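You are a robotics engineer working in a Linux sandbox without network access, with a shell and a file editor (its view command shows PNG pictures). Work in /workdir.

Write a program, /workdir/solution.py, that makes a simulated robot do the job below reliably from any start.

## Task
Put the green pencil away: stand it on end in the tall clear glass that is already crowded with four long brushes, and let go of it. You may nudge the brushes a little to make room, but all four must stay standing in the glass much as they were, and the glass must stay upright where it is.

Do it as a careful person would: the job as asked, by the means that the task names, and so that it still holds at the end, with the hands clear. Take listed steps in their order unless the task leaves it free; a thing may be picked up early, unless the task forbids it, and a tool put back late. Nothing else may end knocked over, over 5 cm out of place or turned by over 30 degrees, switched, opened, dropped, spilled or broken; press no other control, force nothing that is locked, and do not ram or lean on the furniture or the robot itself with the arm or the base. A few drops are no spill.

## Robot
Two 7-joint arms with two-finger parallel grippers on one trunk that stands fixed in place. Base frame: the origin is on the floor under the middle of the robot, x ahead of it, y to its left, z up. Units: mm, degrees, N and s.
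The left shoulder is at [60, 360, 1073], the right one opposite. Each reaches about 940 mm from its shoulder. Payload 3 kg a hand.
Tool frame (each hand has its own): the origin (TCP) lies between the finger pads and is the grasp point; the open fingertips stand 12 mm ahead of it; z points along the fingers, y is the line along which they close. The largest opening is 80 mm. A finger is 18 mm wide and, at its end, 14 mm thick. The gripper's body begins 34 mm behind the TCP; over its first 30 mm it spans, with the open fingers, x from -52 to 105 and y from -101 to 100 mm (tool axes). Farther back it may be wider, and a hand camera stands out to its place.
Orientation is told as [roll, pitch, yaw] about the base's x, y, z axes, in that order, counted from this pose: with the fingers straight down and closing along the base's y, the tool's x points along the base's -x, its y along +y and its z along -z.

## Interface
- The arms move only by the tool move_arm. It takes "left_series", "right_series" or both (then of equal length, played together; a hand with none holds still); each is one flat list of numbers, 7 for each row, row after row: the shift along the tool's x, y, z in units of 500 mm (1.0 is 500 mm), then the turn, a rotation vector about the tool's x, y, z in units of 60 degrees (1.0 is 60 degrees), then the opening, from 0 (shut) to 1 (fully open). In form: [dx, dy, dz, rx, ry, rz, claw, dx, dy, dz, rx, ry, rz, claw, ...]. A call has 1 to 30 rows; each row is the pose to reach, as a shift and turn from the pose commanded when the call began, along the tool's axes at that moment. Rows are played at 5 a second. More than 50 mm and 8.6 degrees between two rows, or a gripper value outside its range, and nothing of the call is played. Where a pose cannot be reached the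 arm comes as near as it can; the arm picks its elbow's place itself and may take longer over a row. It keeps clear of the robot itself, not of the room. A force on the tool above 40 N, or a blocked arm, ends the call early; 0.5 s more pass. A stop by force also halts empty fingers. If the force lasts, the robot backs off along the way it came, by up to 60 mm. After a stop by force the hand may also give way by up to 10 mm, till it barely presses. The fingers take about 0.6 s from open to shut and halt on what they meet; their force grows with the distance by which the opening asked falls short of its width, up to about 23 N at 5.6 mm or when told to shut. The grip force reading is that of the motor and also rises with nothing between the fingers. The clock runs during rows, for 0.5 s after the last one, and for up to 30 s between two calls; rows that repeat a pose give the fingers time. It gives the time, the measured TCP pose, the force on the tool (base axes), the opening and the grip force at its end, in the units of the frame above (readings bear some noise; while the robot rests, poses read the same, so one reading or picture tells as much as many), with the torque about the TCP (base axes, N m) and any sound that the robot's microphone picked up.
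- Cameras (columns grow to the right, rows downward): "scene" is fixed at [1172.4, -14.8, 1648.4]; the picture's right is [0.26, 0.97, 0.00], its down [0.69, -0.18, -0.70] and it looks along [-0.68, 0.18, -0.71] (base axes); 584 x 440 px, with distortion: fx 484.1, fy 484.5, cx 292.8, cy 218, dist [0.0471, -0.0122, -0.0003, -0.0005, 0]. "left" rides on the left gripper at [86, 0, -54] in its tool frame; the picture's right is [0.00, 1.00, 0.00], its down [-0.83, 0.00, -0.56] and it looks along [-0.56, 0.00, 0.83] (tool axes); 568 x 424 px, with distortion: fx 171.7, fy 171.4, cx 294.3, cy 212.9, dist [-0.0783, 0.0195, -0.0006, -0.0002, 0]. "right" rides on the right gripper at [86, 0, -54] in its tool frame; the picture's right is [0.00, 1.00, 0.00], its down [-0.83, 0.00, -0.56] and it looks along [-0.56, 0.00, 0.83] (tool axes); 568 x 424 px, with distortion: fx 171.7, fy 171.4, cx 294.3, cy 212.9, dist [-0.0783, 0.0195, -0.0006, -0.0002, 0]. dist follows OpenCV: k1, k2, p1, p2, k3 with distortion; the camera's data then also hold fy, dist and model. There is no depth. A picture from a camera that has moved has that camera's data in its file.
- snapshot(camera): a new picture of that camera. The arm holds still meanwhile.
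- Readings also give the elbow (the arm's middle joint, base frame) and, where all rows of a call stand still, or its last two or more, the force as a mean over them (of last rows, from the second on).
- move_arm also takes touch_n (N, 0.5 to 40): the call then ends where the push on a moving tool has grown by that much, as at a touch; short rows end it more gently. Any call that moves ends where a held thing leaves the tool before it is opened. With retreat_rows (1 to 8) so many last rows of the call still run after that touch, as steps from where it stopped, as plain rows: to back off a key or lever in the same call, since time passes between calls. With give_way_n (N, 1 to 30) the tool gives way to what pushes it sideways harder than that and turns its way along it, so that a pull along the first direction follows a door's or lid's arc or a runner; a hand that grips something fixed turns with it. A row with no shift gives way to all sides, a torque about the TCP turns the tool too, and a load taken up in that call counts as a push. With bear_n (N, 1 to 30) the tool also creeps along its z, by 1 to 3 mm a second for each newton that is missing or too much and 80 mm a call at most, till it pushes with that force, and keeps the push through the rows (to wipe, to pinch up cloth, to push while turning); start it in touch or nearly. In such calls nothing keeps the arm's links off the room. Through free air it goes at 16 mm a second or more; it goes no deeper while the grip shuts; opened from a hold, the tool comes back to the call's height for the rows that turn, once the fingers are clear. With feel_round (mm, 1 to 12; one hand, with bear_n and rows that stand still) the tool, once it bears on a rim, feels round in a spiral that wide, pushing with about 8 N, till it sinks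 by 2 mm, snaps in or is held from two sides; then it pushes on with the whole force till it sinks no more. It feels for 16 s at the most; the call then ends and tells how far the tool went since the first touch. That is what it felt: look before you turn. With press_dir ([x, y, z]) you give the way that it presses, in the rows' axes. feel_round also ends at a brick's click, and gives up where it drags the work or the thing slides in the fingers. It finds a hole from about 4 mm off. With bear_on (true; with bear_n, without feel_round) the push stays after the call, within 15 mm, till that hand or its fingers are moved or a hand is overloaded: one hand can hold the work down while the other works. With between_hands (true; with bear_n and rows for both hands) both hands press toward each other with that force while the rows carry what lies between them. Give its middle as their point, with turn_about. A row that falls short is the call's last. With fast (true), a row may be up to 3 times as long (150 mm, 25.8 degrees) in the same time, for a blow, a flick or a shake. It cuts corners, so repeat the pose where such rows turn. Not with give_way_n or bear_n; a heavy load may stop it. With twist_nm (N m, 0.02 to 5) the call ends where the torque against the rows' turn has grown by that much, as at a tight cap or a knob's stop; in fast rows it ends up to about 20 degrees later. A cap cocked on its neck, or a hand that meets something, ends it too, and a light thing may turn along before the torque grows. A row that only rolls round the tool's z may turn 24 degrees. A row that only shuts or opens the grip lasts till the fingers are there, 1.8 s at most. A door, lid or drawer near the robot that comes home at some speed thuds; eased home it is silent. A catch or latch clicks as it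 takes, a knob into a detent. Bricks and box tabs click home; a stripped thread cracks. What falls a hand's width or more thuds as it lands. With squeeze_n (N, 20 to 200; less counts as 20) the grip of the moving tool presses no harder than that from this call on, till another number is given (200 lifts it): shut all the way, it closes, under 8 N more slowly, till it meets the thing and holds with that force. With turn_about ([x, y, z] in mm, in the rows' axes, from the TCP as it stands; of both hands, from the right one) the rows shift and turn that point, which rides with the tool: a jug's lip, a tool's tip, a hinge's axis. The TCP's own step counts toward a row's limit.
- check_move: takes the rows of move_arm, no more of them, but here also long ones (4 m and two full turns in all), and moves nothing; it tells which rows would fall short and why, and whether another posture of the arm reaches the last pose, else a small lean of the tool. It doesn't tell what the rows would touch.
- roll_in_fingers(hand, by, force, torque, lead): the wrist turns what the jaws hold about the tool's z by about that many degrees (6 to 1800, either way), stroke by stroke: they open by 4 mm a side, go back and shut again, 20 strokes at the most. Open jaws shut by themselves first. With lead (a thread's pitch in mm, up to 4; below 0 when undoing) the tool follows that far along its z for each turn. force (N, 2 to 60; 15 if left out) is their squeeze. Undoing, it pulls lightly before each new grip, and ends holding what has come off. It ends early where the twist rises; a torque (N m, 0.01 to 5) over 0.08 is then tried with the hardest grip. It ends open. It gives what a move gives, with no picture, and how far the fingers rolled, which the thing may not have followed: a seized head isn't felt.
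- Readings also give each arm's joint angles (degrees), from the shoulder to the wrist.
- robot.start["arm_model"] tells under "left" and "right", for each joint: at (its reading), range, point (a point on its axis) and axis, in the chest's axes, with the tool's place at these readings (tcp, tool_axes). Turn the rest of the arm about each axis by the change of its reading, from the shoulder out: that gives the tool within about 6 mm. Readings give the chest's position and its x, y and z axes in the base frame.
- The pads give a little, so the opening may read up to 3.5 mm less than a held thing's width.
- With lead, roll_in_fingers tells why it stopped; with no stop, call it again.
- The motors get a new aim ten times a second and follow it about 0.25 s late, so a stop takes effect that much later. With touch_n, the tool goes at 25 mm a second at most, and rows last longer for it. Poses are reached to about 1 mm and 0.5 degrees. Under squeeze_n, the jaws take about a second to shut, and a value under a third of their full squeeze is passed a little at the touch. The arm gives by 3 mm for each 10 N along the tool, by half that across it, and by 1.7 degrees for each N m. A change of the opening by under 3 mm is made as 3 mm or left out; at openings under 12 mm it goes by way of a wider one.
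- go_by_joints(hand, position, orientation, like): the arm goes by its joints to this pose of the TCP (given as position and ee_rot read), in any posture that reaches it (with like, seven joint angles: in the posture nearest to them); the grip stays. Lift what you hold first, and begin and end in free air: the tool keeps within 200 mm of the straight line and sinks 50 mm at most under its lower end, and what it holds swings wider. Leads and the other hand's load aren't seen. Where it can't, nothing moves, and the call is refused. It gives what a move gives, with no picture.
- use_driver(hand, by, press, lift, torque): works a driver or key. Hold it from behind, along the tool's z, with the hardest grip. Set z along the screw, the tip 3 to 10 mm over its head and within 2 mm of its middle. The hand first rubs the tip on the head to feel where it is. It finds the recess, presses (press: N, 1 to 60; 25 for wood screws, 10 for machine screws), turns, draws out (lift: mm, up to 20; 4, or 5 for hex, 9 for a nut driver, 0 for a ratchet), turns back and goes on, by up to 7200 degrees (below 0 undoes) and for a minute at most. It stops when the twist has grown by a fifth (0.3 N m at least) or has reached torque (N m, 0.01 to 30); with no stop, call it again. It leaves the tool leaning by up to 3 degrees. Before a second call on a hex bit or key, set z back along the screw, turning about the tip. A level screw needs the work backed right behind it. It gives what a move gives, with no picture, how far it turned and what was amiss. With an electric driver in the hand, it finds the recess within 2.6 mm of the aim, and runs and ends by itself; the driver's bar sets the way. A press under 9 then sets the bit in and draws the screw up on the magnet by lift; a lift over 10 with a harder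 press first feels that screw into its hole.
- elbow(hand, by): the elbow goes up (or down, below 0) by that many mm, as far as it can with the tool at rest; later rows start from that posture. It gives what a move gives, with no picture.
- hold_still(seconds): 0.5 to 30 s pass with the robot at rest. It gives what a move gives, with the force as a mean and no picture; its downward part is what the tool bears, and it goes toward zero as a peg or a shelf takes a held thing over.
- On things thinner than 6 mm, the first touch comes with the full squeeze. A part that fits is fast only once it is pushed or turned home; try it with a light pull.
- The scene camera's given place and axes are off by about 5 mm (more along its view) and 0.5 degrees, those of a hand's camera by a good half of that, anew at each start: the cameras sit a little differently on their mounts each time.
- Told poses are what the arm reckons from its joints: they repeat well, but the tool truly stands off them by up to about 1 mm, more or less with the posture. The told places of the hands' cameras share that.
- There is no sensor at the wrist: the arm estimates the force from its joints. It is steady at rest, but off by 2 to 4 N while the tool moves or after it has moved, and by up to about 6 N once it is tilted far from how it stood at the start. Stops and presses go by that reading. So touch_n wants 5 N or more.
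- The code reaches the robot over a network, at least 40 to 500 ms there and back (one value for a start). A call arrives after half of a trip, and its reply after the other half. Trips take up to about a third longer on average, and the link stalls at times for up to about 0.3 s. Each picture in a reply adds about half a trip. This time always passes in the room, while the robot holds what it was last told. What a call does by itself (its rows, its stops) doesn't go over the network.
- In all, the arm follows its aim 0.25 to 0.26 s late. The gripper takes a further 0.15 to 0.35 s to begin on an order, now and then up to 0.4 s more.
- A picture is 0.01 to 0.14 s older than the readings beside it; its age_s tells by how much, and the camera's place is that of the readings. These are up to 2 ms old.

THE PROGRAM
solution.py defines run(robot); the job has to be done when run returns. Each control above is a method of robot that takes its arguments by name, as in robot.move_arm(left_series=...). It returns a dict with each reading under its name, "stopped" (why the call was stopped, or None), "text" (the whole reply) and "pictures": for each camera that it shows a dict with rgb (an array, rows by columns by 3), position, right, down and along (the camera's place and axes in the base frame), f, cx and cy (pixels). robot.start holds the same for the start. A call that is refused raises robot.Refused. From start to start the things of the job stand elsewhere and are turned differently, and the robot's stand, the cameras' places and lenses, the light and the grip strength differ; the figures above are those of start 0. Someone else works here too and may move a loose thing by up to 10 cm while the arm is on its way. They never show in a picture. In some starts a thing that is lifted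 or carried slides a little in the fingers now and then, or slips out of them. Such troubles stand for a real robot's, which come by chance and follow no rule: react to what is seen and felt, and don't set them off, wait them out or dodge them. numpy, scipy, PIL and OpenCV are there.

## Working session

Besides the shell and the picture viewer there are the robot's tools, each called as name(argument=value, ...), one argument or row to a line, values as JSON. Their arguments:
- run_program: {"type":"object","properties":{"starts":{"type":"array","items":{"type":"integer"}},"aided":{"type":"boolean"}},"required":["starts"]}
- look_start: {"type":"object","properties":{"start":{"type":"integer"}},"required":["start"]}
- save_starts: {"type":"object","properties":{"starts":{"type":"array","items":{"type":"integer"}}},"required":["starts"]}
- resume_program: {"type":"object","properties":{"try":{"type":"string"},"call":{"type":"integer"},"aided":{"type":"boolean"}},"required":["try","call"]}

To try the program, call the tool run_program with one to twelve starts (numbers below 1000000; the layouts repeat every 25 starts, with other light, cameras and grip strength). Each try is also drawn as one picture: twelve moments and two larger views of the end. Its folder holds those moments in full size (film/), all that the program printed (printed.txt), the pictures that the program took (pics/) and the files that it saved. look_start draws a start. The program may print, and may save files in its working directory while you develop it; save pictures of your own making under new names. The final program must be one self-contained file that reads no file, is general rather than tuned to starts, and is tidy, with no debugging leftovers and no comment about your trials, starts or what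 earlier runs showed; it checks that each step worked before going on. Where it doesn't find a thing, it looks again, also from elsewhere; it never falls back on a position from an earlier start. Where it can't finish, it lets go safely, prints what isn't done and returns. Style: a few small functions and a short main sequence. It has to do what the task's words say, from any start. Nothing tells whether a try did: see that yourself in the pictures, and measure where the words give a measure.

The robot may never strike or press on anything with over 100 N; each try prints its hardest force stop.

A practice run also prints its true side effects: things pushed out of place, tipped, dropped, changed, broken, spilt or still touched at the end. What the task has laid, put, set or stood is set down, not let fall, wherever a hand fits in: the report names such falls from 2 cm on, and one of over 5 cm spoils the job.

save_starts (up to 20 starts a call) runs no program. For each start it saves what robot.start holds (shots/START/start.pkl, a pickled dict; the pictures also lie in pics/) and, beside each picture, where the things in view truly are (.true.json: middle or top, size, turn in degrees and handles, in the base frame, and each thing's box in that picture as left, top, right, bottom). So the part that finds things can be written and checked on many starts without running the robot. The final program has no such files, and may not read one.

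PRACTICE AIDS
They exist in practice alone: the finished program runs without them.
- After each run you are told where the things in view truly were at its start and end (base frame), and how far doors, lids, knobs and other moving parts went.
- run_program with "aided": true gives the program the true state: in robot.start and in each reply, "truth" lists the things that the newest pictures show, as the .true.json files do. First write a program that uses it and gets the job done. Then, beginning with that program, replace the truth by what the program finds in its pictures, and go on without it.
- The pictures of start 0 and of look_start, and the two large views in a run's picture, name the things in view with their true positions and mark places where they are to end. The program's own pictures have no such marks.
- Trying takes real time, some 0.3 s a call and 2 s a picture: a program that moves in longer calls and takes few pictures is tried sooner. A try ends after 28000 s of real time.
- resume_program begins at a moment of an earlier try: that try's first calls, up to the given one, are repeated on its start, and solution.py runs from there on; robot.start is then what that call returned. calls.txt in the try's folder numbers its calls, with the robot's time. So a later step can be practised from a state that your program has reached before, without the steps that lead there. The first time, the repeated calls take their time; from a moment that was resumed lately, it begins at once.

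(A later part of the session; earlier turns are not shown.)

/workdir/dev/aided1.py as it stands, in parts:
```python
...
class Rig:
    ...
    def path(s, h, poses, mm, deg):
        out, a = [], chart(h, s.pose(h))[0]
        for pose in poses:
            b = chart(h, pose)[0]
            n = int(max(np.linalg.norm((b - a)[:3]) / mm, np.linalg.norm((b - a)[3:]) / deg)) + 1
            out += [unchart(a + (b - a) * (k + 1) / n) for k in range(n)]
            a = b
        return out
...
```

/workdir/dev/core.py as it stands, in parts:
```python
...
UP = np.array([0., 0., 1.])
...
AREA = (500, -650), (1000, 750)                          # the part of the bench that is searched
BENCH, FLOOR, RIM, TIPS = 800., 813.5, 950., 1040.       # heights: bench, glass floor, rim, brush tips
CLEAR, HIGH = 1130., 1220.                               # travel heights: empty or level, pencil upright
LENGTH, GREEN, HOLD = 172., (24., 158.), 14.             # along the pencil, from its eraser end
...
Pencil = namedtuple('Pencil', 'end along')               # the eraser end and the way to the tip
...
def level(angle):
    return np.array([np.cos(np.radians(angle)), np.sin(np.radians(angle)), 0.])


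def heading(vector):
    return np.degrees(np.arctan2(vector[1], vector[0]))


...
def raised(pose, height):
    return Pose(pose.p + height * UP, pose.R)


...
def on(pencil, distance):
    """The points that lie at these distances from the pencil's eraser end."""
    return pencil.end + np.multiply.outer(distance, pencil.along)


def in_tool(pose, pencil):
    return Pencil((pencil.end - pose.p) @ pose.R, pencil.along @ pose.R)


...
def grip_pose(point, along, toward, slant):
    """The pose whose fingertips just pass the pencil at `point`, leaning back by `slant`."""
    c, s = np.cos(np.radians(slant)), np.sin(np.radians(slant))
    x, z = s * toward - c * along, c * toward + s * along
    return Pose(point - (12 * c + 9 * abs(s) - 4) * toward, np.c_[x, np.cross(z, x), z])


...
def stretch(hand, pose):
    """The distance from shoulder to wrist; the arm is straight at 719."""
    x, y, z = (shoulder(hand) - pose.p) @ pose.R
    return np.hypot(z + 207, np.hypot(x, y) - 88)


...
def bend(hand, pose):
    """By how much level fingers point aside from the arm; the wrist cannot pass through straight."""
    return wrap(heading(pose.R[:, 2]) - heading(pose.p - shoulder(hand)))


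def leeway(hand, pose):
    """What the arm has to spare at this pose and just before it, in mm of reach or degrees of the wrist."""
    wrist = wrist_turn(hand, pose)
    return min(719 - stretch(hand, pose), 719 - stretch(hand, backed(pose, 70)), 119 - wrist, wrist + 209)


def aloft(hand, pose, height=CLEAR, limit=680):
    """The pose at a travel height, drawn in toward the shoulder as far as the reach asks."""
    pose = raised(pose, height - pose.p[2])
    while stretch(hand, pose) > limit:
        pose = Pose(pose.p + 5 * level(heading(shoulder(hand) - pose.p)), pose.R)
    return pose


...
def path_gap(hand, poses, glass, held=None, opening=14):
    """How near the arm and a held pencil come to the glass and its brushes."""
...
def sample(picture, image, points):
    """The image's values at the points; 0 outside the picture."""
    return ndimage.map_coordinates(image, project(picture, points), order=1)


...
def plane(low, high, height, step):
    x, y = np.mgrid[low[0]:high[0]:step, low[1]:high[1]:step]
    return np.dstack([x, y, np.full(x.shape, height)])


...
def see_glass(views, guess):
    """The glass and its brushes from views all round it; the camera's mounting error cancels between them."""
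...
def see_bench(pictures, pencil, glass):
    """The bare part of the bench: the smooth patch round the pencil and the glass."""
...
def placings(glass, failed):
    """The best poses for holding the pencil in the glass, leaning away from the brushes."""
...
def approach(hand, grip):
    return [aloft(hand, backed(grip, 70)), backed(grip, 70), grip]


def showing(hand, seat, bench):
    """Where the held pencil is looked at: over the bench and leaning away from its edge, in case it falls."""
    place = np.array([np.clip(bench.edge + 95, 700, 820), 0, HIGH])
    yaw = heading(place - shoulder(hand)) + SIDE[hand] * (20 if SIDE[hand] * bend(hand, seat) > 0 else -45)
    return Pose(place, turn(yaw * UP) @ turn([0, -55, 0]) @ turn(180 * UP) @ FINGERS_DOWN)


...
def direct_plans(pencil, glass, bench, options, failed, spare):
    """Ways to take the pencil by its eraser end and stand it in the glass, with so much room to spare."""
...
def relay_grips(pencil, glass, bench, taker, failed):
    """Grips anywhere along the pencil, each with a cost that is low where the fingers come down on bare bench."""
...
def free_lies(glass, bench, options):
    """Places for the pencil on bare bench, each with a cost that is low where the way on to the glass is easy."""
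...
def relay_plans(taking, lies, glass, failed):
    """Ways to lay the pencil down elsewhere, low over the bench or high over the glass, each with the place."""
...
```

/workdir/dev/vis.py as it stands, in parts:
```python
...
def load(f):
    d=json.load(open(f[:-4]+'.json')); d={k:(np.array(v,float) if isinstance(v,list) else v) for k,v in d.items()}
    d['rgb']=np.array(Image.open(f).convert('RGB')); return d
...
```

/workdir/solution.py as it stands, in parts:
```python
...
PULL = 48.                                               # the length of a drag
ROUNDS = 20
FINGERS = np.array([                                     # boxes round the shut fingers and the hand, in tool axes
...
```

View /workdir/runs/029_start16/film.png

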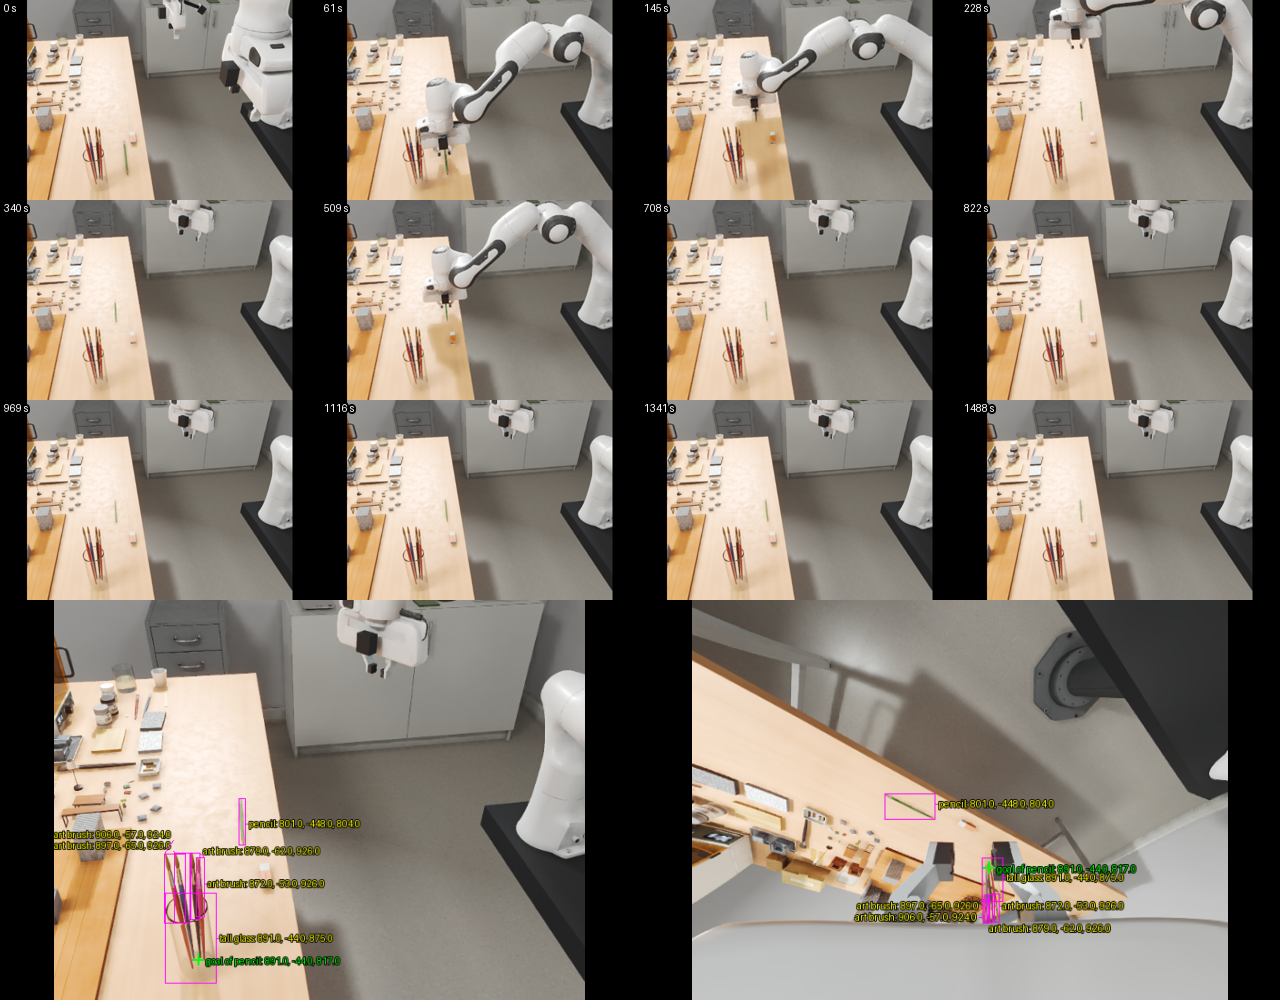

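```bash
cd /workdir && ls runs/029_start16 && ls runs/029_start16/pics | wc -l && head -c 6000 runs/029_start16/calls.txt; cat dev/harness.py; cat dev/build.sh; ls dev
```

```text
calls.txt
film
film.png
pics
printed.txt
solution.py
286
1 2.2 s go_by_joints
2 4.2 s go_by_joints
3 4.3 s snapshot
4 8.1 s move_arm
5 8.2 s snapshot
6 12.5 s move_arm
7 12.6 s snapshot
8 16.9 s move_arm
9 17.1 s snapshot
10 19.4 s move_arm
11 19.5 s snapshot
12 23.8 s move_arm
13 23.9 s snapshot
14 28.3 s move_arm
15 28.4 s snapshot
16 34.1 s go_by_joints
17 35.7 s check_move
18 35.9 s check_move
19 36.0 s check_move
20 36.2 s check_move
21 36.3 s check_move
22 36.5 s check_move
23 36.6 s check_move
24 36.7 s check_move
25 36.9 s check_move
26 37.0 s check_move
27 37.1 s check_move
28 37.3 s check_move
29 37.4 s check_move
30 37.5 s check_move
31 37.6 s check_move
32 37.8 s check_move
33 37.9 s check_move
34 38.1 s check_move
35 38.2 s check_move
36 38.4 s check_move
37 38.5 s check_move
38 38.6 s check_move
39 38.8 s check_move
40 38.9 s check_move
41 39.0 s check_move
42 39.2 s check_move
43 39.3 s check_move
44 39.5 s check_move
45 39.6 s check_move
46 39.8 s check_move
47 39.9 s check_move
48 40.0 s check_move
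49 40.1 s check_move
50 40.3 s check_move
51 40.4 s check_move
52 40.5 s check_move
53 40.7 s check_move
54 40.8 s check_move
55 41.0 s check_move
56 41.1 s check_move
57 41.2 s check_move
58 41.4 s check_move
59 41.5 s check_move
60 41.6 s check_move
61 41.8 s check_move
62 41.9 s check_move
63 42.0 s check_move
64 42.2 s check_move
65 42.4 s check_move
66 42.5 s check_move
67 42.6 s check_move
68 42.8 s check_move
69 42.9 s check_move
70 43.0 s check_move
71 43.2 s check_move
72 43.3 s check_move
73 43.6 s check_move
74 43.7 s check_move
75 43.8 s check_move
76 44.0 s check_move
77 44.1 s check_move
78 44.2 s check_move
79 44.4 s check_move
80 44.5 s check_move
81 44.7 s check_move
82 44.8 s check_move
83 45.0 s check_move
84 45.1 s check_move
85 45.3 s check_move
86 45.4 s check_move
87 45.6 s check_move
88 45.7 s check_move
89 48.1 s move_arm
90 60.9 s move_arm
91 63.2 s move_arm
92 65.5 s move_arm
93 66.7 s move_arm
94 69.1 s move_arm
95 71.5 s move_arm
96 73.5 s move_arm
97 76.0 s move_arm
98 78.8 s go_by_joints
99 78.9 s snapshot
100 82.7 s move_arm
101 82.9 s snapshot
102 87.2 s move_arm
103 87.3 s snapshot
104 91.8 s move_arm
105 91.9 s snapshot
106 95.5 s move_arm
107 95.6 s snapshot
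108 99.9 s move_arm
109 100.0 s snapshot
110 104.3 s move_arm
111 104.4 s snapshot
112 110.0 s go_by_joints
113 111.4 s check_move
114 111.6 s check_move
115 111.7 s check_move
116 111.8 s check_move
117 112.0 s check_move
118 112.1 s check_move
119 112.2 s check_move
120 112.4 s check_move
121 112.5 s check_move
122 112.7 s check_move
123 112.8 s check_move
124 113.0 s check_move
125 113.1 s check_move
126 113.3 s check_move
127 113.4 s check_move
128 113.5 s check_move
129 113.7 s check_move
130 113.8 s check_move
131 114.0 s check_move
132 114.1 s check_move
133 114.3 s check_move
134 114.4 s check_move
135 114.5 s check_move
136 114.6 s check_move
137 114.8 s check_move
138 114.9 s check_move
139 115.0 s check_move
140 115.2 s check_move
141 115.3 s check_move
142 115.5 s check_move
143 115.6 s check_move
144 115.8 s check_move
145 115.9 s check_move
146 116.0 s check_move
147 116.2 s check_move
148 116.4 s check_move
149 116.5 s check_move
150 116.7 s check_move
151 116.9 s check_move
152 117.0 s check_move
153 117.1 s check_move
154 117.3 s check_move
155 117.4 s check_move
156 117.5 s check_move
157 117.7 s check_move
158 117.8 s check_move
159 118.0 s check_move
160 118.2 s check_move
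161 118.3 s check_move
162 118.4 s check_move
163 118.6 s check_move
164 118.7 s check_move
165 118.8 s check_move
166 119.0 s check_move
167 119.1 s check_move
168 119.3 s check_move
169 119.4 s check_move
170 119.5 s check_move
171 119.7 s check_move
172 119.8 s check_move
173 120.0 s check_move
174 120.1 s check_move
175 120.2 s check_move
176 120.3 s check_move
177 120.5 s check_move
178 120.6 s check_move
179 120.8 s check_move
180 120.9 s check_move
181 121.0 s check_move
182 121.2 s check_move
183 121.3 s check_move
184 121.4 s check_move
185 123.7 s move_arm
186 136.4 s move_arm
187 138.8 s move_arm
188 140.8 s move_arm
189 141.8 s move_arm
190 142.9 s move_arm
191 145.2 s move_arm
192 147.2 s move_arm
193 149.7 s move_arm
194 152.6 s go_by_joints
195 152.7 s snapshot
196 157.2 s move_arm
197 157.3 s snapshot
198 162.3 s move_arm
199 162.5 s snapshot
200 166.8 s move_arm
201 166.9 s snapshot
202 171.3 s move_arm
203 171.4 s snapshot
204 176.5 s move_arm
205 176.7 s snapshot
206 180.9 s move_arm
207 181.1 s snapshot
208 186.6 s go_by_joints
209 188.3 s check_move
210 188.5 s check_move
211 188.6 s check_move
212 188.8 s check_move
213 188.9 s check_move
214 189.0 s check_move
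215 189.1 s check_move
216 189.2 s check_move
217 189.4 s check_move
218 189.5 s check_move
219 189.7 s check_move
220 189.8 s check_move
221 189.9 s check_move
222 190.1 s check_move
223 190.2 s check_move
224 190.4 s check_move
225 190.5 s check_move
226 190.6 s check_move
227 190.7 s check_move
228 190.9 s check_move
229 191.1 s check_move
230 191.2 s check_move
231 191.3 s check_move
232 191.5 s check_move
233 191.6 s check_move
234 191.7 s check_move
235 191.9 s check_move
236 192.0 s check_move
237 192.2 s check_move
238 192.3 s check_move
239 192.5 s check_move
240 192.6 s check_move
241 192.7 s check_move
242 192.9 s check_move
243 193.0 s check_move
244 193.1 s check_move
245 193.2 s check_move
246 193.4 s check_move
247 193.5 s check_move
248 193.7 s check_move
249 193.8 s check_move
250 193.9 s check_move
251 194.1 s check_move
252 194.2 s check_move
253 194.3 s check_move
254 194.4 s check_move
255 194.7 s check_move
256 194.8 s check_move
257 194.9 s check_move
258 195.1 s check_move
259 195.2 s check_move
260 195.3 s check_move
261 195.4 s check_move
262 195.6 s check_move
263 195.7 s check_move
264 195.9 s check_move
265 196.0 s check_move
266 196.2 s check_move
267 196.3 s check_move
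268 196.4 s check_move
269 196.5 s check_move
270 196.7 s check_move
271 196.8 s check_move
272 196.9 s check_move
273 197.2 s check_move
274 197.3 s check_move
275 197.4 s check_m

# ======== development logging ========
import pickle as _pk, traceback as _tb, time as _time
_run, _LOG = run, []
_F = open('trace.txt', 'w')
def _say(*a, loud=False):
    print(*a, file=_F, flush=True)
    if loud: print(*a)
def _thing(truth, name): return [t for t in truth or [] if t['name'] == name]
class _Proxy:
    def __init__(s, r): s.r, s.start, s.Refused, s.truth, s.checks, s.seen = r, r.start, r.Refused, r.start.get('truth'), 0, None
    def __getattr__(s, n): return getattr(s.r, n)
    def check_move(s, **k):
        o = s.r.check_move(**k); s.checks += 1
        _say('  check', len(list(k.values())[0]) // 7, o['text'][:230]); return o
    def snapshot(s, camera):
        o = s.r.snapshot(camera=camera); s.truth = o.get('truth'); rig = _RIG[0]
        _LOG.append(dict(name='/'.join(f.name for f in _tb.extract_stack()[-5:-2]), cam=camera, pic=o['pictures'][camera], truth=s.truth, t=rig.now['t'],
                         poses={h: tuple(rig.pose(h)) for h in SIDE}, held=rig.taken and (rig.taken.hand, tuple(rig.taken.held))))
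        return o
_RIG = []
_move, _grip = Rig.move, Rig.grip
def _state(rig, h):
    out = ''
    things = rig.now.get('truth')
    st = [x['centre'][:2] for x in _thing(things, 'tall glass') + _thing(things, 'art brush')]
    if len(st) == 5:
        if rig.robot.seen is not None and np.abs(np.array(st) - rig.robot.seen).max() > 1.5: _say('GLASS CHANGED', (np.array(st) - rig.robot.seen).tolist(), loud=True)
        rig.robot.seen = np.array(st)
    for t in _thing(things, 'pencil'):
        if rig.taken:
            pose = rig.pose(h); c = (np.array(t['centre']) - pose.p) @ pose.R; e = on(rig.taken.held, 86)
            out = f' inhand {(c - e).round(1)} sag {np.degrees(np.arctan2(c[2], -c[0]) - np.arctan2(e[2], -e[0])):.1f}'
    return out
def _m(rig, h, *poses, **k):
    _RIG[:] = [rig]
    try: return _move(rig, h, *poses, **k)
    finally:
        n = rig.now
        _say(_tb.extract_stack()[-2].name, h, rig.pose(h).p, 'err', (rig.pose(h).p - poses[-1].p).round(1), np.round(n[h + '_joint angles']).astype(int), 'F', n[h + '_contact_force'], 'open', n[h + '_opening'], 't', n['t'], _state(rig, h), (n['stopped'] or '')[:200])
def _g(rig, h, o):
    _grip(rig, h, o); _say('grip', o, rig.now[h + '_opening'], 'F', rig.now[h + '_contact_force'], rig.pose(h).p)
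_init = Rig.__init__
def _i(rig, robot): _init(rig, robot); _RIG[:] = [rig]
Rig.__init__ = _i
_rest = Rig.rest
def _r(rig, h):
    _RIG[:] = [rig]; t = rig.now['t']
    try: _rest(rig, h)
    finally: _say('rest', h, rig.pose(h).p, np.round(rig.now[h + '_joint angles']).astype(int), 'dt', round(rig.now['t'] - t, 1), _state(rig, h), rig.now['text'][:150].replace('\n', ' | '))
Rig.move, Rig.grip, Rig.rest = _m, _g, _r
def _wrap(name, tell):
    f = globals()[name]
    def g(*a, **k):
        t = _time.process_time(); o = f(*a, **k); _say(name, tell(o, *a), f'[{_time.process_time() - t:.1f}s]', loud=name != 'find_glass'); return o
    globals()[name] = g
def _tg(o, rig, *a):
    t = _thing(rig.robot.truth, 'tall glass')
    return o and f'{o.centre[:2]} n{len(o.brushes)} ' + (f"err {o.centre[:2] - t[0]['centre'][:2]}" if t else '')
def _tp(o, rig, scene):
    t, p = _thing(rig.robot.truth, 'pencil'), o[0]
    if p and t:
        a = level(t[0]['yaw']); d = on(p, 86) - t[0]['centre']
        return f"{on(p, 86)[:2]} {heading(p.along):.0f} err {d @ a:.1f} {d @ np.cross(UP, a):.1f} {wrap(heading(p.along) - t[0]['yaw']):.1f}"
    return p and f'{on(p, 86)[:2]} {heading(p.along):.0f}'
def _tc(o, rig, *a):
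    p = o; n, rig.robot.checks = rig.robot.checks, 0
    return p and f"{p.kind.upper()} {p.hand} slant {-np.degrees(np.arcsin(p.grip.R[2, 0])):.0f} at {p.grip.p[:2].round()} n{len(p.route)} to {p.route[-1].p[:2].round()} way {heading(p.route[-1].R[:, 2]):.0f} checks {n}"
_wrap('find_glass', _tg); _wrap('find_pencil', _tp); _wrap('choose_plan', _tc)
_wrap('see_sag', lambda o, *a: f'{o}' + _state(_RIG[0], _RIG[0].taken.hand))
def run(robot):
    np.set_printoptions(suppress=True, precision=1, linewidth=200)
    try: _run(_Proxy(robot))
    finally: _pk.dump(_LOG, open('log.pkl', 'wb'))
cd /workdir; cat dev/core.py dev/harness.py > solution.py
[ -n "$1" ] && sed "s/@MODE/$1/; s/@SALT/$2/" dev/prelude.py >> solution.py; python -c "import ast;ast.parse(open('solution.py').read())"
aided1.py
aided2.py
base.py
brush5.py
build.sh
cache_glass.py
case100.py
case38.py
case62.py
case62b.py
chk.py
core.py
core_v1.py
core_v2.py
core_v3.py
core_v4.py
core_v5.py
core_v6.py
core_v7.py
cover.py
cover2.py
crop.py
drop.py
eraser.py
final_views.py
geo.py
green2.py
green3.py
harness.py
held.py
m.txt
margins.py
out.png
out29.png
prelude.py
see.py
slips.py
standing.py
standing2.pkl
standing2.py
vis.py
why.py
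why2.py
```

```bash
cd /workdir && sh dev/build.sh && sed -i 's/^ROUNDS = 20/ROUNDS = 1/' solution.py && grep -n "^ROUNDS" solution.py && cat dev/why2.py | head -60; cat dev/cover2.py; cat dev/base.py
```

```text
26:ROUNDS = 1
import sys; sys.path.insert(0,'dev')
from cover2 import *
def best(p,g,spots,skews,slants):
    out=[]
    for hand,way,spot,slant,skew in product(SIDE,(1,-1),spots,slants,skews):
        point,swing=on(p,spot),turn(skew*UP)
        grip=grip_pose(point,way*swing@p.along,-UP,slant)
        if leeway(hand,grip)>6:
            held=in_tool(grip,Pencil(point+swing@(p.end-point),swing@p.along))
            if not skew or line_gap(in_room(grip,held),g.centre[None]+804*UP)>36:
                gap=path_gap(hand,approach(hand,grip),g)
                out.append((round(gap),hand[0],way,spot,slant,skew))
                if gap>15: return out[-1]
    return max(out,default=(-99,))
def job2(a):
    if a[1]=='62': p,g=Pencil(np.array([825.,-38,804])-86*level(-9),level(-9)),true_glass(782,-84,-2)
    elif a[1]=='62m': p,g=Pencil(np.array([818.7,-40.5,804])-86*level(-9),level(-9)),true_glass(780.7,-85,-2)
    else: p,g,b=case(*a)
    S=(0,12,22,-20,-33,-42)
    A=best(p,g,(14,50,86,120,148),range(-60,61,20),S)
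    if A[0]>5: return None
    return a,on(p,86)[:2].round(),A,best(p,g,(8,30,60,86,120,152),range(-60,61,20),S),best(p,g,(8,30,60,86,120,152),range(-60,61,10),S)
with Pool(2) as P:
    for r in P.imap(job2,[(0,'62'),(0,'62m')]+[(s,'near') for s in range(150)]):
        if r: print(*r,flush=True)
import sys,time,pickle,os; os.environ['OMP_NUM_THREADS']=os.environ['OPENBLAS_NUM_THREADS']='1'; sys.path.insert(0,'dev')
import core
from core import *
from multiprocessing import Pool
def true_glass(x,y,yaw):
    c=np.array([x,y,0.])
    return Glass(c,np.array([[c+r0*level(a0+yaw)+FLOOR*UP,c+r1*level(a1+yaw)+TIPS*UP] for (r0,a0),(r1,a1) in [((14,18),(31,17)),((14,50),(31,47)),((15,100),(30,96)),((10,200),(39,116))]]),[])
LAY=[(604,641,468),(660,737,202),(702,770,231),(666,758,225),(648,772,92),(608,762,-93),(660,784,171),(612,859,238),(608,810,282),(652,707,-29),(712,808,255),(582,697,195),(648,782,-84),(664,741,231),(616,684,270)]
class Fake:
    def reaches(s,hand,*poses): return all(stretch(hand,p)<717 and -207<wrist_turn(hand,p)<117 for p in core.between(hand,list(poses),60,20))
_pl=placings; memo={}
def pl(glass,failed):
    k=glass.brushes.tobytes()
    if k not in memo: memo[k]=_pl(glass,failed)
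    return memo[k]
core.placings=pl
def case(seed,mode):
    r=np.random.default_rng(seed); e,x,y=LAY[seed%15]; g=true_glass(x,y,r.uniform(0,360))
    while True:
        c=np.array([r.uniform(e+25,min(e+300,930)),r.uniform(-400,500),804]) if mode!='near' else g.centre+r.uniform(40,130)*level(r.uniform(0,360))+804*UP
        if mode=='far': c[:2]=r.uniform(840,930),r.uniform(-200,200)
        a=r.uniform(0,360); p=Pencil(c-86*level(a),level(a))
        if c[0]>e+25 and line_gap(p,g.centre[None]+804*UP)>37: break
    room=lambda P:min((P[:,0]-e-8).min(),(e+330-P[:,0]).min(),np.linalg.norm(P[:,:2]-g.centre[:2],axis=1).min()-50,np.linalg.norm(P[:,:2]-(e+100,-300),axis=1).min()-35)
    return p,g,Bench(e+5,room)
def job(a):
    p,g,b=case(*a); t=time.process_time(); kinds=[]; p0=p; failed=[]
    for _ in range(4):
        plan=choose_plan(Fake(),p,g,b,failed)
        kinds.append(plan.kind if plan else 'none')
        if not plan or plan.kind!='drag': break
        p=Pencil(p.end+plan.route[0].p-plan.grip.p,p.along)
    return a,'-'.join(kinds),on(p0,86)[:2].round(),round(heading(p0.along)),g.centre[:2],round(line_gap(p0,g.centre[None]+804*UP)),len(pl(g,[])),round(time.process_time()-t,1)
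if __name__=='__main__':
    from collections import Counter
    n=int(sys.argv[1])
    for mode in sys.argv[2:]:
        with Pool(2) as P: R=P.map(job,[(s,mode) for s in range(n)],1)
        print(mode,Counter(r[1] for r in R),'time',np.percentile([r[7] for r in R],[50,90,100]))
        for r in R:
            if 'none' in r[1]: print('  ',*r)
import numpy as np, cv2, pickle
from scipy.spatial.transform import Rotation as Rot
R0=np.diag([-1.,1,-1])
def unit(v): v=np.asarray(v,float); return v/np.linalg.norm(v)
class B:
    def __init__(s,robot): s.r=robot; s.st=robot.start; s.claw={'left':1.,'right':1.}
    def pose(s,h): return np.array(s.st[h+'_position'],float), Rot.from_euler('xyz',s.st[h+'_ee_rot'],degrees=True).as_matrix()@R0
    def rows(s,h,p,R,claw,step=45,ang=8):
        p0,Ra=s.pose(h); d=Ra.T@(np.array(p)-p0); w=Rot.from_matrix(Ra.T@R).as_rotvec(degrees=True)
        n=int(max(1,np.ceil(np.linalg.norm(d)/step),np.ceil(np.linalg.norm(w)/ang)))
        return [list(np.r_[d*k/n/500,w*k/n/60,claw]) for k in range(1,n+1)]
    def go(s,h,p,R,claw=None,step=45,ang=8,**kw):
        if claw is not None: s.claw[h]=claw
        while True:
            rows=s.rows(h,p,R,s.claw[h],step,ang)
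            s.st=s.r.move_arm(**{h+'_series':[float(x) for r in rows[:30] for x in r]},**kw)
            if len(rows)<=30 or s.st['stopped']: break
        q,Q=s.pose(h)
        print('go',h,np.round(p),'err',np.round(q-p,1),round(Rot.from_matrix(Q.T@R).magnitude()*57.3,1),s.st['stopped'],s.st[h+'_joint angles'],list(s.st['pictures']),s.st['t'])
        return s.st
def camtool(cam,target,up):
    """tool pose so the hand camera stands at cam and looks at target; 'up' ~ tool x"""
    a=unit(np.array(target)-cam); y=unit(np.cross(a,up)); d=np.cross(a,y)
    C=np.array([d,y,a]).T
    T=np.array([[-.829,0,-.559],[0,1,0],[-.559,0,.829]]).T
    R=C@T.T
    return np.array(cam)-R@np.array([86,0,-54.]),R
```

run_program(
  starts=[16],
  aided=true,
)

```text
start 16: the program ran to its end; ended at 81 s after 98 calls; force stops 0; side effects: none; picture: runs/030_start16/film.png
truly, at the start (base frame, mm): pencil middle [795.0, -154.0, 804.0], turned 92.0 degrees; tall glass middle [891.0, -44.0, 875.0], turned -173.0 degrees; art brush middle [872.0, -53.0, 926.0], turned -154.0 degrees; art brush middle [879.0, -62.0, 926.0], turned -123.0 degrees; art brush middle [897.0, -65.0, 926.0], turned -75.0 degrees; art brush middle [906.0, -57.0, 924.0], turned -78.0 degrees
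truly, at the end (base frame, mm): pencil middle [801.0, -453.0, 804.0], turned 90.0 degrees; tall glass middle [891.0, -44.0, 875.0], turned -173.0 degrees; art brush middle [872.0, -53.0, 926.0], turned -154.0 degrees; art brush middle [879.0, -62.0, 926.0], turned -123.0 degrees; art brush middle [897.0, -65.0, 926.0], turned -75.0 degrees; art brush middle [906.0, -57.0, 924.0], turned -78.0 degrees
find_pencil [ 797.2 -151.5] 92 err 2.4 -2.3 -0.3 [2.2s]
choose_plan RELAY right slant 12 at [ 797. -151.] n3 to [ 800. -450.] way 90 checks 72 [2.8s]
Not done: the pencil has not been seen standing in the glass.
```

```bash
cd /workdir && ls runs/030_start16; grep -n check runs/030_start16/trace.txt | cut -c1-260 | head -30; grep -v check runs/030_start16/trace.txt | cut -c1-200
```

```text
calls.txt
film
film.png
log.pkl
pics
printed.txt
solution.py
trace.txt
12:  check 4 every row is in reach
13:  check 7 every row is in reach
14:  check 7 every row is in reach
15:  check 7 every row is in reach
16:  check 7 every row is in reach
17:  check 7 every row is in reach
18:  check 7 every row is in reach
19:  check 7 every row is in reach
20:  check 7 every row is in reach
21:  check 4 every row is in reach
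22:  check 7 every row is in reach
23:  check 7 every row is in reach
24:  check 7 every row is in reach
25:  check 7 every row is in reach
26:  check 7 every row is in reach
27:  check 7 every row is in reach
28:  check 7 every row is in reach
29:  check 7 every row is in reach
30:  check 6 every row is in reach
31:  check 9 every row is in reach
32:  check 9 every row is in reach
33:  check 9 every row is in reach
34:  check 9 every row is in reach
35:  check 9 every row is in reach
36:  check 9 every row is in reach
37:  check 9 every row is in reach
38:  check 9 every row is in reach
39:  check 4 every row is in reach
40:  check 7 every row is in reach
41:  check 7 every row is in reach
rest left [ 499.6  420.  1170.2] [  0 -21  -7 126  -2  75 -41] dt 2.2  t: 2.2 | left_position: [499.6, 420.0, 1170.2] | left_ee_rot: [0.0, -0.1, -35.1] | left_contact_force: [2.8, -0.4, 0.4] | left_wr
rest right [ 499.9 -420.9 1169.8] [  0 -21  -7 126  -3  75 -41] dt 2.0  t: 4.2 | left_position: [500.3, 419.6, 1170.3] | left_ee_rot: [0.0, 0.0, -35.1] | left_contact_force: [2.2, -0.3, 0.2] | left_wr
views_around right [ 725.  -102.6 1129.7] err [ 0.9  0.4 -0.3] [16 32  7 65 -4 84 92] F [-2.6, 0.0, 0.6] open 80.1 t 8.1  
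views_around right [ 724.5 -103.3 1130. ] err [ 0.4 -0.3  0. ] [  6  33  23  66 -12  84 -25] F [-0.3, -0.3, 0.5] open 80.1 t 12.5  
views_around right [ 723.6 -103.1 1129.5] err [-0.5 -0.1 -0.5] [  -6   36   42   66  -23   85 -139] F [0.9, -1.6, 1.4] open 80.1 t 16.9  
find_glass [888.7 -44.8] n4 err [-2.3 -0.8] [0.3s]
views_around right [ 745.3 -159.1 1129.5] err [ 0.1  0.3 -0.5] [  -9   37   40   64  -22   86 -140] F [-1.5, -0.9, 0.6] open 80.1 t 19.3  
views_around right [ 745.  -159.5 1130.3] err [-0.2 -0.1  0.3] [  2  33  21  65 -11  84 -24] F [-0.1, 0.1, 0.9] open 80.1 t 23.9  
views_around right [ 745.4 -159.  1130.8] err [0.2 0.4 0.8] [14 32  3 65 -2 83 91] F [-0.4, -1.4, 0.2] open 80.1 t 28.4  
find_pencil [ 797.2 -151.5] 92 err 2.4 -2.3 -0.3 [2.2s]
rest right [ 500.2 -420.  1170. ] [  2 -21  -8 126  -3  75 -40] dt 5.8  t: 34.2 | left_position: [500.2, 420.0, 1170.2] | left_ee_rot: [0.0, 0.0, -35.1] | left_contact_force: [1.1, 0.0, 0.4] | left_wr
reach_down right [ 758.9 -177.8 1129. ] err [-0.  -1.6 -1. ] [ 11  31   1  67  11  80 -81] F [-1.1, -1.0, 0.5] open 28.2 t 49.3  
reach_down right [ 797.5 -150.2  831.9] err [0.3 1.3 0.3] [ 11  56   4  69  11  53 -85] F [-1.8, -1.7, 0.6] open 28.2 t 62.8  
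lower right [ 797.5 -151.2  814.2] err [0.3 0.3 8.6] [ 11  57   4  69  11  52 -86] F [-1.7, -1.1, 1.9] open 28.2 t 65.2  stopped in row 9 (right hand): the force on the tool changed by as much as was 
grip 0 5.3 F [-1.5, -0.6, 1.6] [ 797.5 -151.1  814.4]
carry_out right [ 796.6 -151.5  842.1] err [-0.6 -0.  -1.5] [ 11  54   4  70  10  54 -84] F [-1.7, -1.1, -0.3] open 5.3 t 68.5  inhand [ 3.5 -0.4 -0.2] sag 18.8 
lay_down right [ 800.9 -449.8  831.4] err [ 0.9  0.2 -0.2] [ -10   54    2   71   13   58 -107] F [-1.5, -0.5, 1.6] open 5.3 t 71.1  inhand [ 3.3 -0.1  0.1] sag 17.3 
lower right [ 800.7 -449.9  814.3] err [0.7 0.1 8.7] [ -10   56    2   71   13   56 -107] F [-1.2, -0.2, 2.5] open 5.3 t 73.4  inhand [ 3.2 -0.3  0. ] sag 16.9 stopped in row 8 (right hand): the force
grip 24 24.2 F [-1.3, -0.3, 2.2] [ 800.6 -450.1  814.3]
rise right [ 780.8 -462.1 1129.5] err [ 0.2 -0.1 -0.5] [ -13   38    3   55   10   89 -101] F [-1.0, -0.4, 0.5] open 24.2 t 77.9  
rest right [ 500.  -420.1 1169.9] [  0 -21  -6 126  -2  75 -41] dt 2.9  t: 80.8 | left_position: [500.4, 419.7, 1170.2] | left_ee_rot: [0.0, 0.0, -35.1] | left_contact_force: [1.2, -0.4, -0.7] | left_
```

```bash
cd /workdir && cat > dev/case16.py <<'E'
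import sys,pickle; sys.path.insert(0,'dev')
from cover2 import *
np.set_printoptions(suppress=True,precision=1,linewidth=200)
L=pickle.load(open('runs/030_start16/log.pkl','rb'))
scene=L[0]['pic']; gv=[l['pic'] for l in L[1:4]]; pv=[l['pic'] for l in L[4:7]]
g=see_glass(gv,np.array([889.,-45,0])); print(g.centre,g.brushes[:,1]-g.centre)
p=Pencil(np.array([797.2,-151.5,804])-86*level(92),level(92))
b=see_bench([scene,*pv,*gv],p,g); print('edge',b.edge)
if __name__=='__main__':
    O=placings(g,[])
    for hand,slant,seat in O:
        grip=grip_pose(on(p,HOLD),p.along,-UP,slant); held=in_tool(grip,p)
        finish=[showing(hand,seat,b),aloft(hand,seat,HIGH,710),raised(seat,165)]
        print(hand,slant,'way',round(heading(seat.R[:,2])),'stretch',round(stretch(hand,seat)),round(stretch(hand,raised(seat,160))),'bend',round(bend(hand,seat)),seat.p,[f.p for f in finish],'gap',round(path_gap(hand,finish,g,held)),[round(path_gap(hand,finish[i:i+2],g,held)) for i in (0,1)],[round(path_gap(hand,finish[i:i+2],g)) for i in (0,1)])
E
python dev/case16.py
```

```text
[888.7 -44.8   0. ] [[ -21.8  -24.4 1040. ]
 [ -30.3  -13.2 1040. ]
 [ -19.9  -36.1 1040. ]
 [  -6.4  -35.2 1040. ]]
edge 720.0
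left 10 way -60 stretch 704 702 bend -36 [892.5 -21.9 971.1] [array([ 815.,    0., 1220.]), array([ 883.4,  -17.7, 1220. ]), array([ 892.5,  -21.9, 1136.1])] gap 34 [42, 34] [154, 85]
left 10 way -54 stretch 698 696 bend -30 [891.7 -22.4 971.1] [array([ 815.,    0., 1220.]), array([ 891.7,  -22.4, 1220. ]), array([ 891.7,  -22.4, 1136.1])] gap 34 [46, 34] [150, 82]
left 0 way -60 stretch 705 701 bend -35 [893.2 -23.1 971.1] [array([ 815.,    0., 1220.]), array([ 888.7,  -21. , 1220. ]), array([ 893.2,  -23.1, 1136.1])] gap 34 [44, 34] [141, 73]
left 20 way -61 stretch 700 703 bend -36 [887.9 -19.4 970.9] [array([ 815.,    0., 1220.]), array([ 878.8,  -15.2, 1220. ]), array([ 887.9,  -19.4, 1135.9])] gap 33 [42, 33] [167, 88]
left 20 way -55 stretch 699 701 bend -30 [891.1 -21.7 971.1] [array([ 815.,    0., 1220.]), array([ 882. ,  -17.5, 1220. ]), array([ 891.1,  -21.7, 1136.1])] gap 34 [42, 34] [164, 89]
left 0 way -54 stretch 700 695 bend -29 [892.5 -23.6 971.1] [array([ 815.,    0., 1220.]), array([ 892.5,  -23.6, 1220. ]), array([ 892.5,  -23.6, 1136.1])] gap 34 [46, 34] [138, 70]
```

```bash
cd /workdir && cat > dev/case16b.py <<'E'
import sys; sys.path.insert(0,'dev')
from case16 import *
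O=placings(g,[])
for hand,slant,seat in O:
    grip=grip_pose(on(p,HOLD),p.along,-UP,slant)
    print(hand,slant,'leeway',round(leeway(hand,grip)),'gap',round(path_gap(hand,approach(hand,grip),g)))
lies=sorted(free_lies(g,b,O),key=lambda e:e[0])
print(len(lies))
for c,l in lies[:40]:
    n=next(direct_plans(l,g,b,O,[],7),None)
    print(round(c),on(l,86)[:2],round(heading(l.along)),bool(n),round(b.room(on(l,np.arange(-20,LENGTH+5,12)))))
G=sorted(relay_grips(p,g,b,'left',[]),key=lambda e:e[0])
for c,t in G[:45]:
    if c<np.inf: print(round(c),t.hand,t.grip.p,round(heading(-t.grip.R[:,0])),round(-np.degrees(np.arcsin(t.grip.R[2,0]))),[(on(l,86)[:2].round().tolist(),round(heading(l.along))) for _,l in islice(relay_plans(t,lies,g,[]),2)])
grid=plane(*AREA,BENCH,5)
im=np.array([[b.room(q[None]) for q in row] for row in grid])
top=np.dstack([sample(scene,scene['rgb'][...,k].astype(float),plane(*AREA,BENCH,5)) for k in range(3)])
out=np.r_[top,np.dstack([np.clip(im*3,0,255)]*2+[(im>30)*255])].astype(np.uint8)
cv2.imwrite('dev/out.png',cv2.resize(out[...,::-1],None,fx=4,fy=4))
E
python dev/case16b.py
```

```text
[888.7 -44.8   0. ] [[ -21.8  -24.4 1040. ]
 [ -30.3  -13.2 1040. ]
 [ -19.9  -36.1 1040. ]
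 [  -6.4  -35.2 1040. ]]
edge 720.0
left 10 leeway -168 gap 65
left 10 leeway -168 gap 65
left 0 leeway -137 gap 55
left 20 leeway -202 gap 94
left 20 leeway -202 gap 94
left 0 leeway -137 gap 55
514
-16 [850. 150.] 45 True 62
-12 [875. 200.] 45 True 65
-8 [850. 200.] 45 True 53
-8 [875. 100.] 30 False 50
-8 [875. 150.] 30 True 50
-8 [850. 100.] 30 False 46
-6 [775.   0.] -90 True 60
-5 [875. 200.] 30 True 50
-5 [850. 150.] 30 True 45
-5 [775. -50.] -90 False 60
-4 [875. 100.] 15 False 40
-3 [775.  50.] -90 True 60
-3 [825. 100.] 45 False 35
-3 [850. 150.] -45 True 60
-3 [825. 150.] 45 True 38
-2 [850. 200.] 30 True 45
-2 [875. 100.] 0 True 40
-2 [850. 100.] 15 True 38
-1 [875. 150.] 15 True 40
-1 [775. 100.] -90 True 60
0 [875. 150.] -30 True 50
0 [800. 150.] 60 True 35
0 [875. 100.] -15 True 40
1 [800. 150.] -75 True 60
1 [875. 150.] 0 True 40
2 [825. 200.] 45 True 35
2 [825. 150.] -60 True 55
2 [875. 200.] 15 True 40
2 [875. 150.] -45 True 49
2 [775. 150.] -90 True 60
2 [850. 150.] 15 True 35
3 [875. 250.] 45 True 35
3 [875. 150.] -15 True 40
3 [850. 150.] -30 True 45
4 [850. 100.] -15 True 35
4 [875. 200.] 0 True 40
5 [775. -50.] -75 True 35
5 [850. 200.] 15 True 35
6 [875. 200.] -15 True 40
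6 [850. 150.] -15 True 35
-32 right [ 797.2 -151.5  813.6] 92 12 [([800.0, -450.0], 90), ([825.0, -400.0], 75)]
-31 right [ 798.1 -177.5  812. ] 92 0 [([800.0, -450.0], 90), ([825.0, -400.0], 75)]
-30 right [ 797.2 -151.5  814.4] -88 -20 [([800.0, -450.0], 90), ([825.0, -400.0], 75)]
-30 right [ 797.2 -151.5  814.5] 92 22 [([800.0, -450.0], 90), ([825.0, -400.0], 75)]
-28 right [ 798.1 -177.5  813.6] 92 12 [([800.0, -450.0], 90), ([825.0, -400.0], 75)]
-27 right [ 797.2 -151.5  815. ] -88 -33 [([800.0, -450.0], 90), ([825.0, -400.0], 75)]
-26 right [ 798.1 -177.5  814.4] -88 -20 [([800.0, -450.0], 90), ([825.0, -400.0], 75)]
-25 right [ 798.1 -177.5  814.5] 92 22 [([800.0, -450.0], 90), ([825.0, -400.0], 75)]
-24 right [ 797.2 -151.5  814.9] -88 -42 [([825.0, -400.0], 75), ([850.0, -300.0], 75)]
-22 right [ 798.1 -177.5  815. ] -88 -33 [([825.0, -400.0], 75), ([850.0, -300.0], 75)]
-21 right [ 796.  -117.5  815. ] -88 -33 [([800.0, -450.0], 90), ([825.0, -400.0], 75)]
-21 right [ 796.  -117.5  814.5] 92 22 [([800.0, -450.0], 90), ([825.0, -400.0], 75)]
-20 right [ 798.1 -177.5  814.9] -88 -42 [([750.0, -50.0], 90), ([825.0, -400.0], 75)]
-19 right [ 796.  -117.5  814.9] -88 -42 [([800.0, -450.0], 90), ([825.0, -400.0], 75)]
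-19 right [ 798.1 -177.5  812. ] -88 0 [([800.0, -450.0], 90), ([775.0, -450.0], 90)]
-18 right [ 796.  -117.5  814.4] -88 -20 [([800.0, -450.0], 90), ([825.0, -400.0], 75)]
-11 right [ 797.2 -151.5  812. ] 92 0 [([800.0, -450.0], 90), ([825.0, -400.0], 75)]
3 right [ 797.2 -151.5  812. ] -88 0 [([800.0, -450.0], 90), ([775.0, -450.0], 90)]
19 right [ 799.2 -207.5  812. ] 92 0 [([800.0, -450.0], 90), ([825.0, -400.0], 75)]
20 right [794.9 -85.5 814.9] -88 -42 [([800.0, -450.0], 90), ([825.0, -400.0], 75)]
22 right [ 799.2 -207.5  813.6] 92 12 [([800.0, -450.0], 90), ([825.0, -400.0], 75)]
23 right [ 799.9 -229.5  812. ] 92 0 [([800.0, -450.0], 90), ([825.0, -400.0], 75)]
24 right [ 799.2 -207.5  814.4] -88 -20 [([800.0, -450.0], 90), ([825.0, -400.0], 75)]
24 right [ 796.  -117.5  813.6] 92 12 [([800.0, -450.0], 90), ([825.0, -400.0], 75)]
25 right [ 799.2 -207.5  814.5] 92 22 [([800.0, -450.0], 90), ([825.0, -400.0], 75)]
26 right [ 799.9 -229.5  813.6] 92 12 [([800.0, -450.0], 90), ([775.0, -50.0], 90)]
28 right [ 799.2 -207.5  815. ] -88 -33 [([850.0, 100.0], 15), ([775.0, -50.0], 90)]
28 right [ 799.9 -229.5  814.4] -88 -20 [([850.0, 100.0], 15), ([800.0, -450.0], 90)]
28 right [ 799.9 -229.5  814.5] 92 22 [([850.0, 100.0], 15), ([825.0, 150.0], 45)]
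29 right [ 799.2 -207.5  812. ] -88 0 [([800.0, -450.0], 90), ([825.0, -400.0], 75)]
30 right [ 799.2 -207.5  814.9] -88 -42 [([775.0, -50.0], 90), ([825.0, -400.0], 75)]
31 right [ 799.9 -229.5  812. ] -88 0 [([800.0, -450.0], 90), ([825.0, -400.0], 75)]
31 right [ 799.9 -229.5  815. ] -88 -33 [([875.0, 100.0], 15), ([850.0, 100.0], 15)]
34 right [ 799.9 -229.5  814.9] -88 -42 [([825.0, -400.0], 75), ([850.0, -300.0], 60)]
41 right [794.9 -85.5 815. ] -88 -33 []
45 right [ 799.9 -229.5  813.6] -88 12 [([800.0, -450.0], 90), ([825.0, -400.0], -105)]
49 right [ 799.2 -207.5  813.6] -88 12 [([800.0, -450.0], 90), ([775.0, -450.0], 90)]
52 right [ 799.9 -229.5  814.4] 92 -20 [([800.0, -450.0], 90), ([825.0, -400.0], 75)]
81 right [ 799.2 -207.5  814.4] 92 -20 [([800.0, -450.0], 90), ([825.0, -400.0], 75)]
85 right [ 798.1 -177.5  813.6] -88 12 [([800.0, -450.0], 90), ([775.0, -450.0], 90)]
148 right [ 799.9 -229.5  815. ] 92 -33 [([800.0, -450.0], 90), ([825.0, -400.0], 75)]
```

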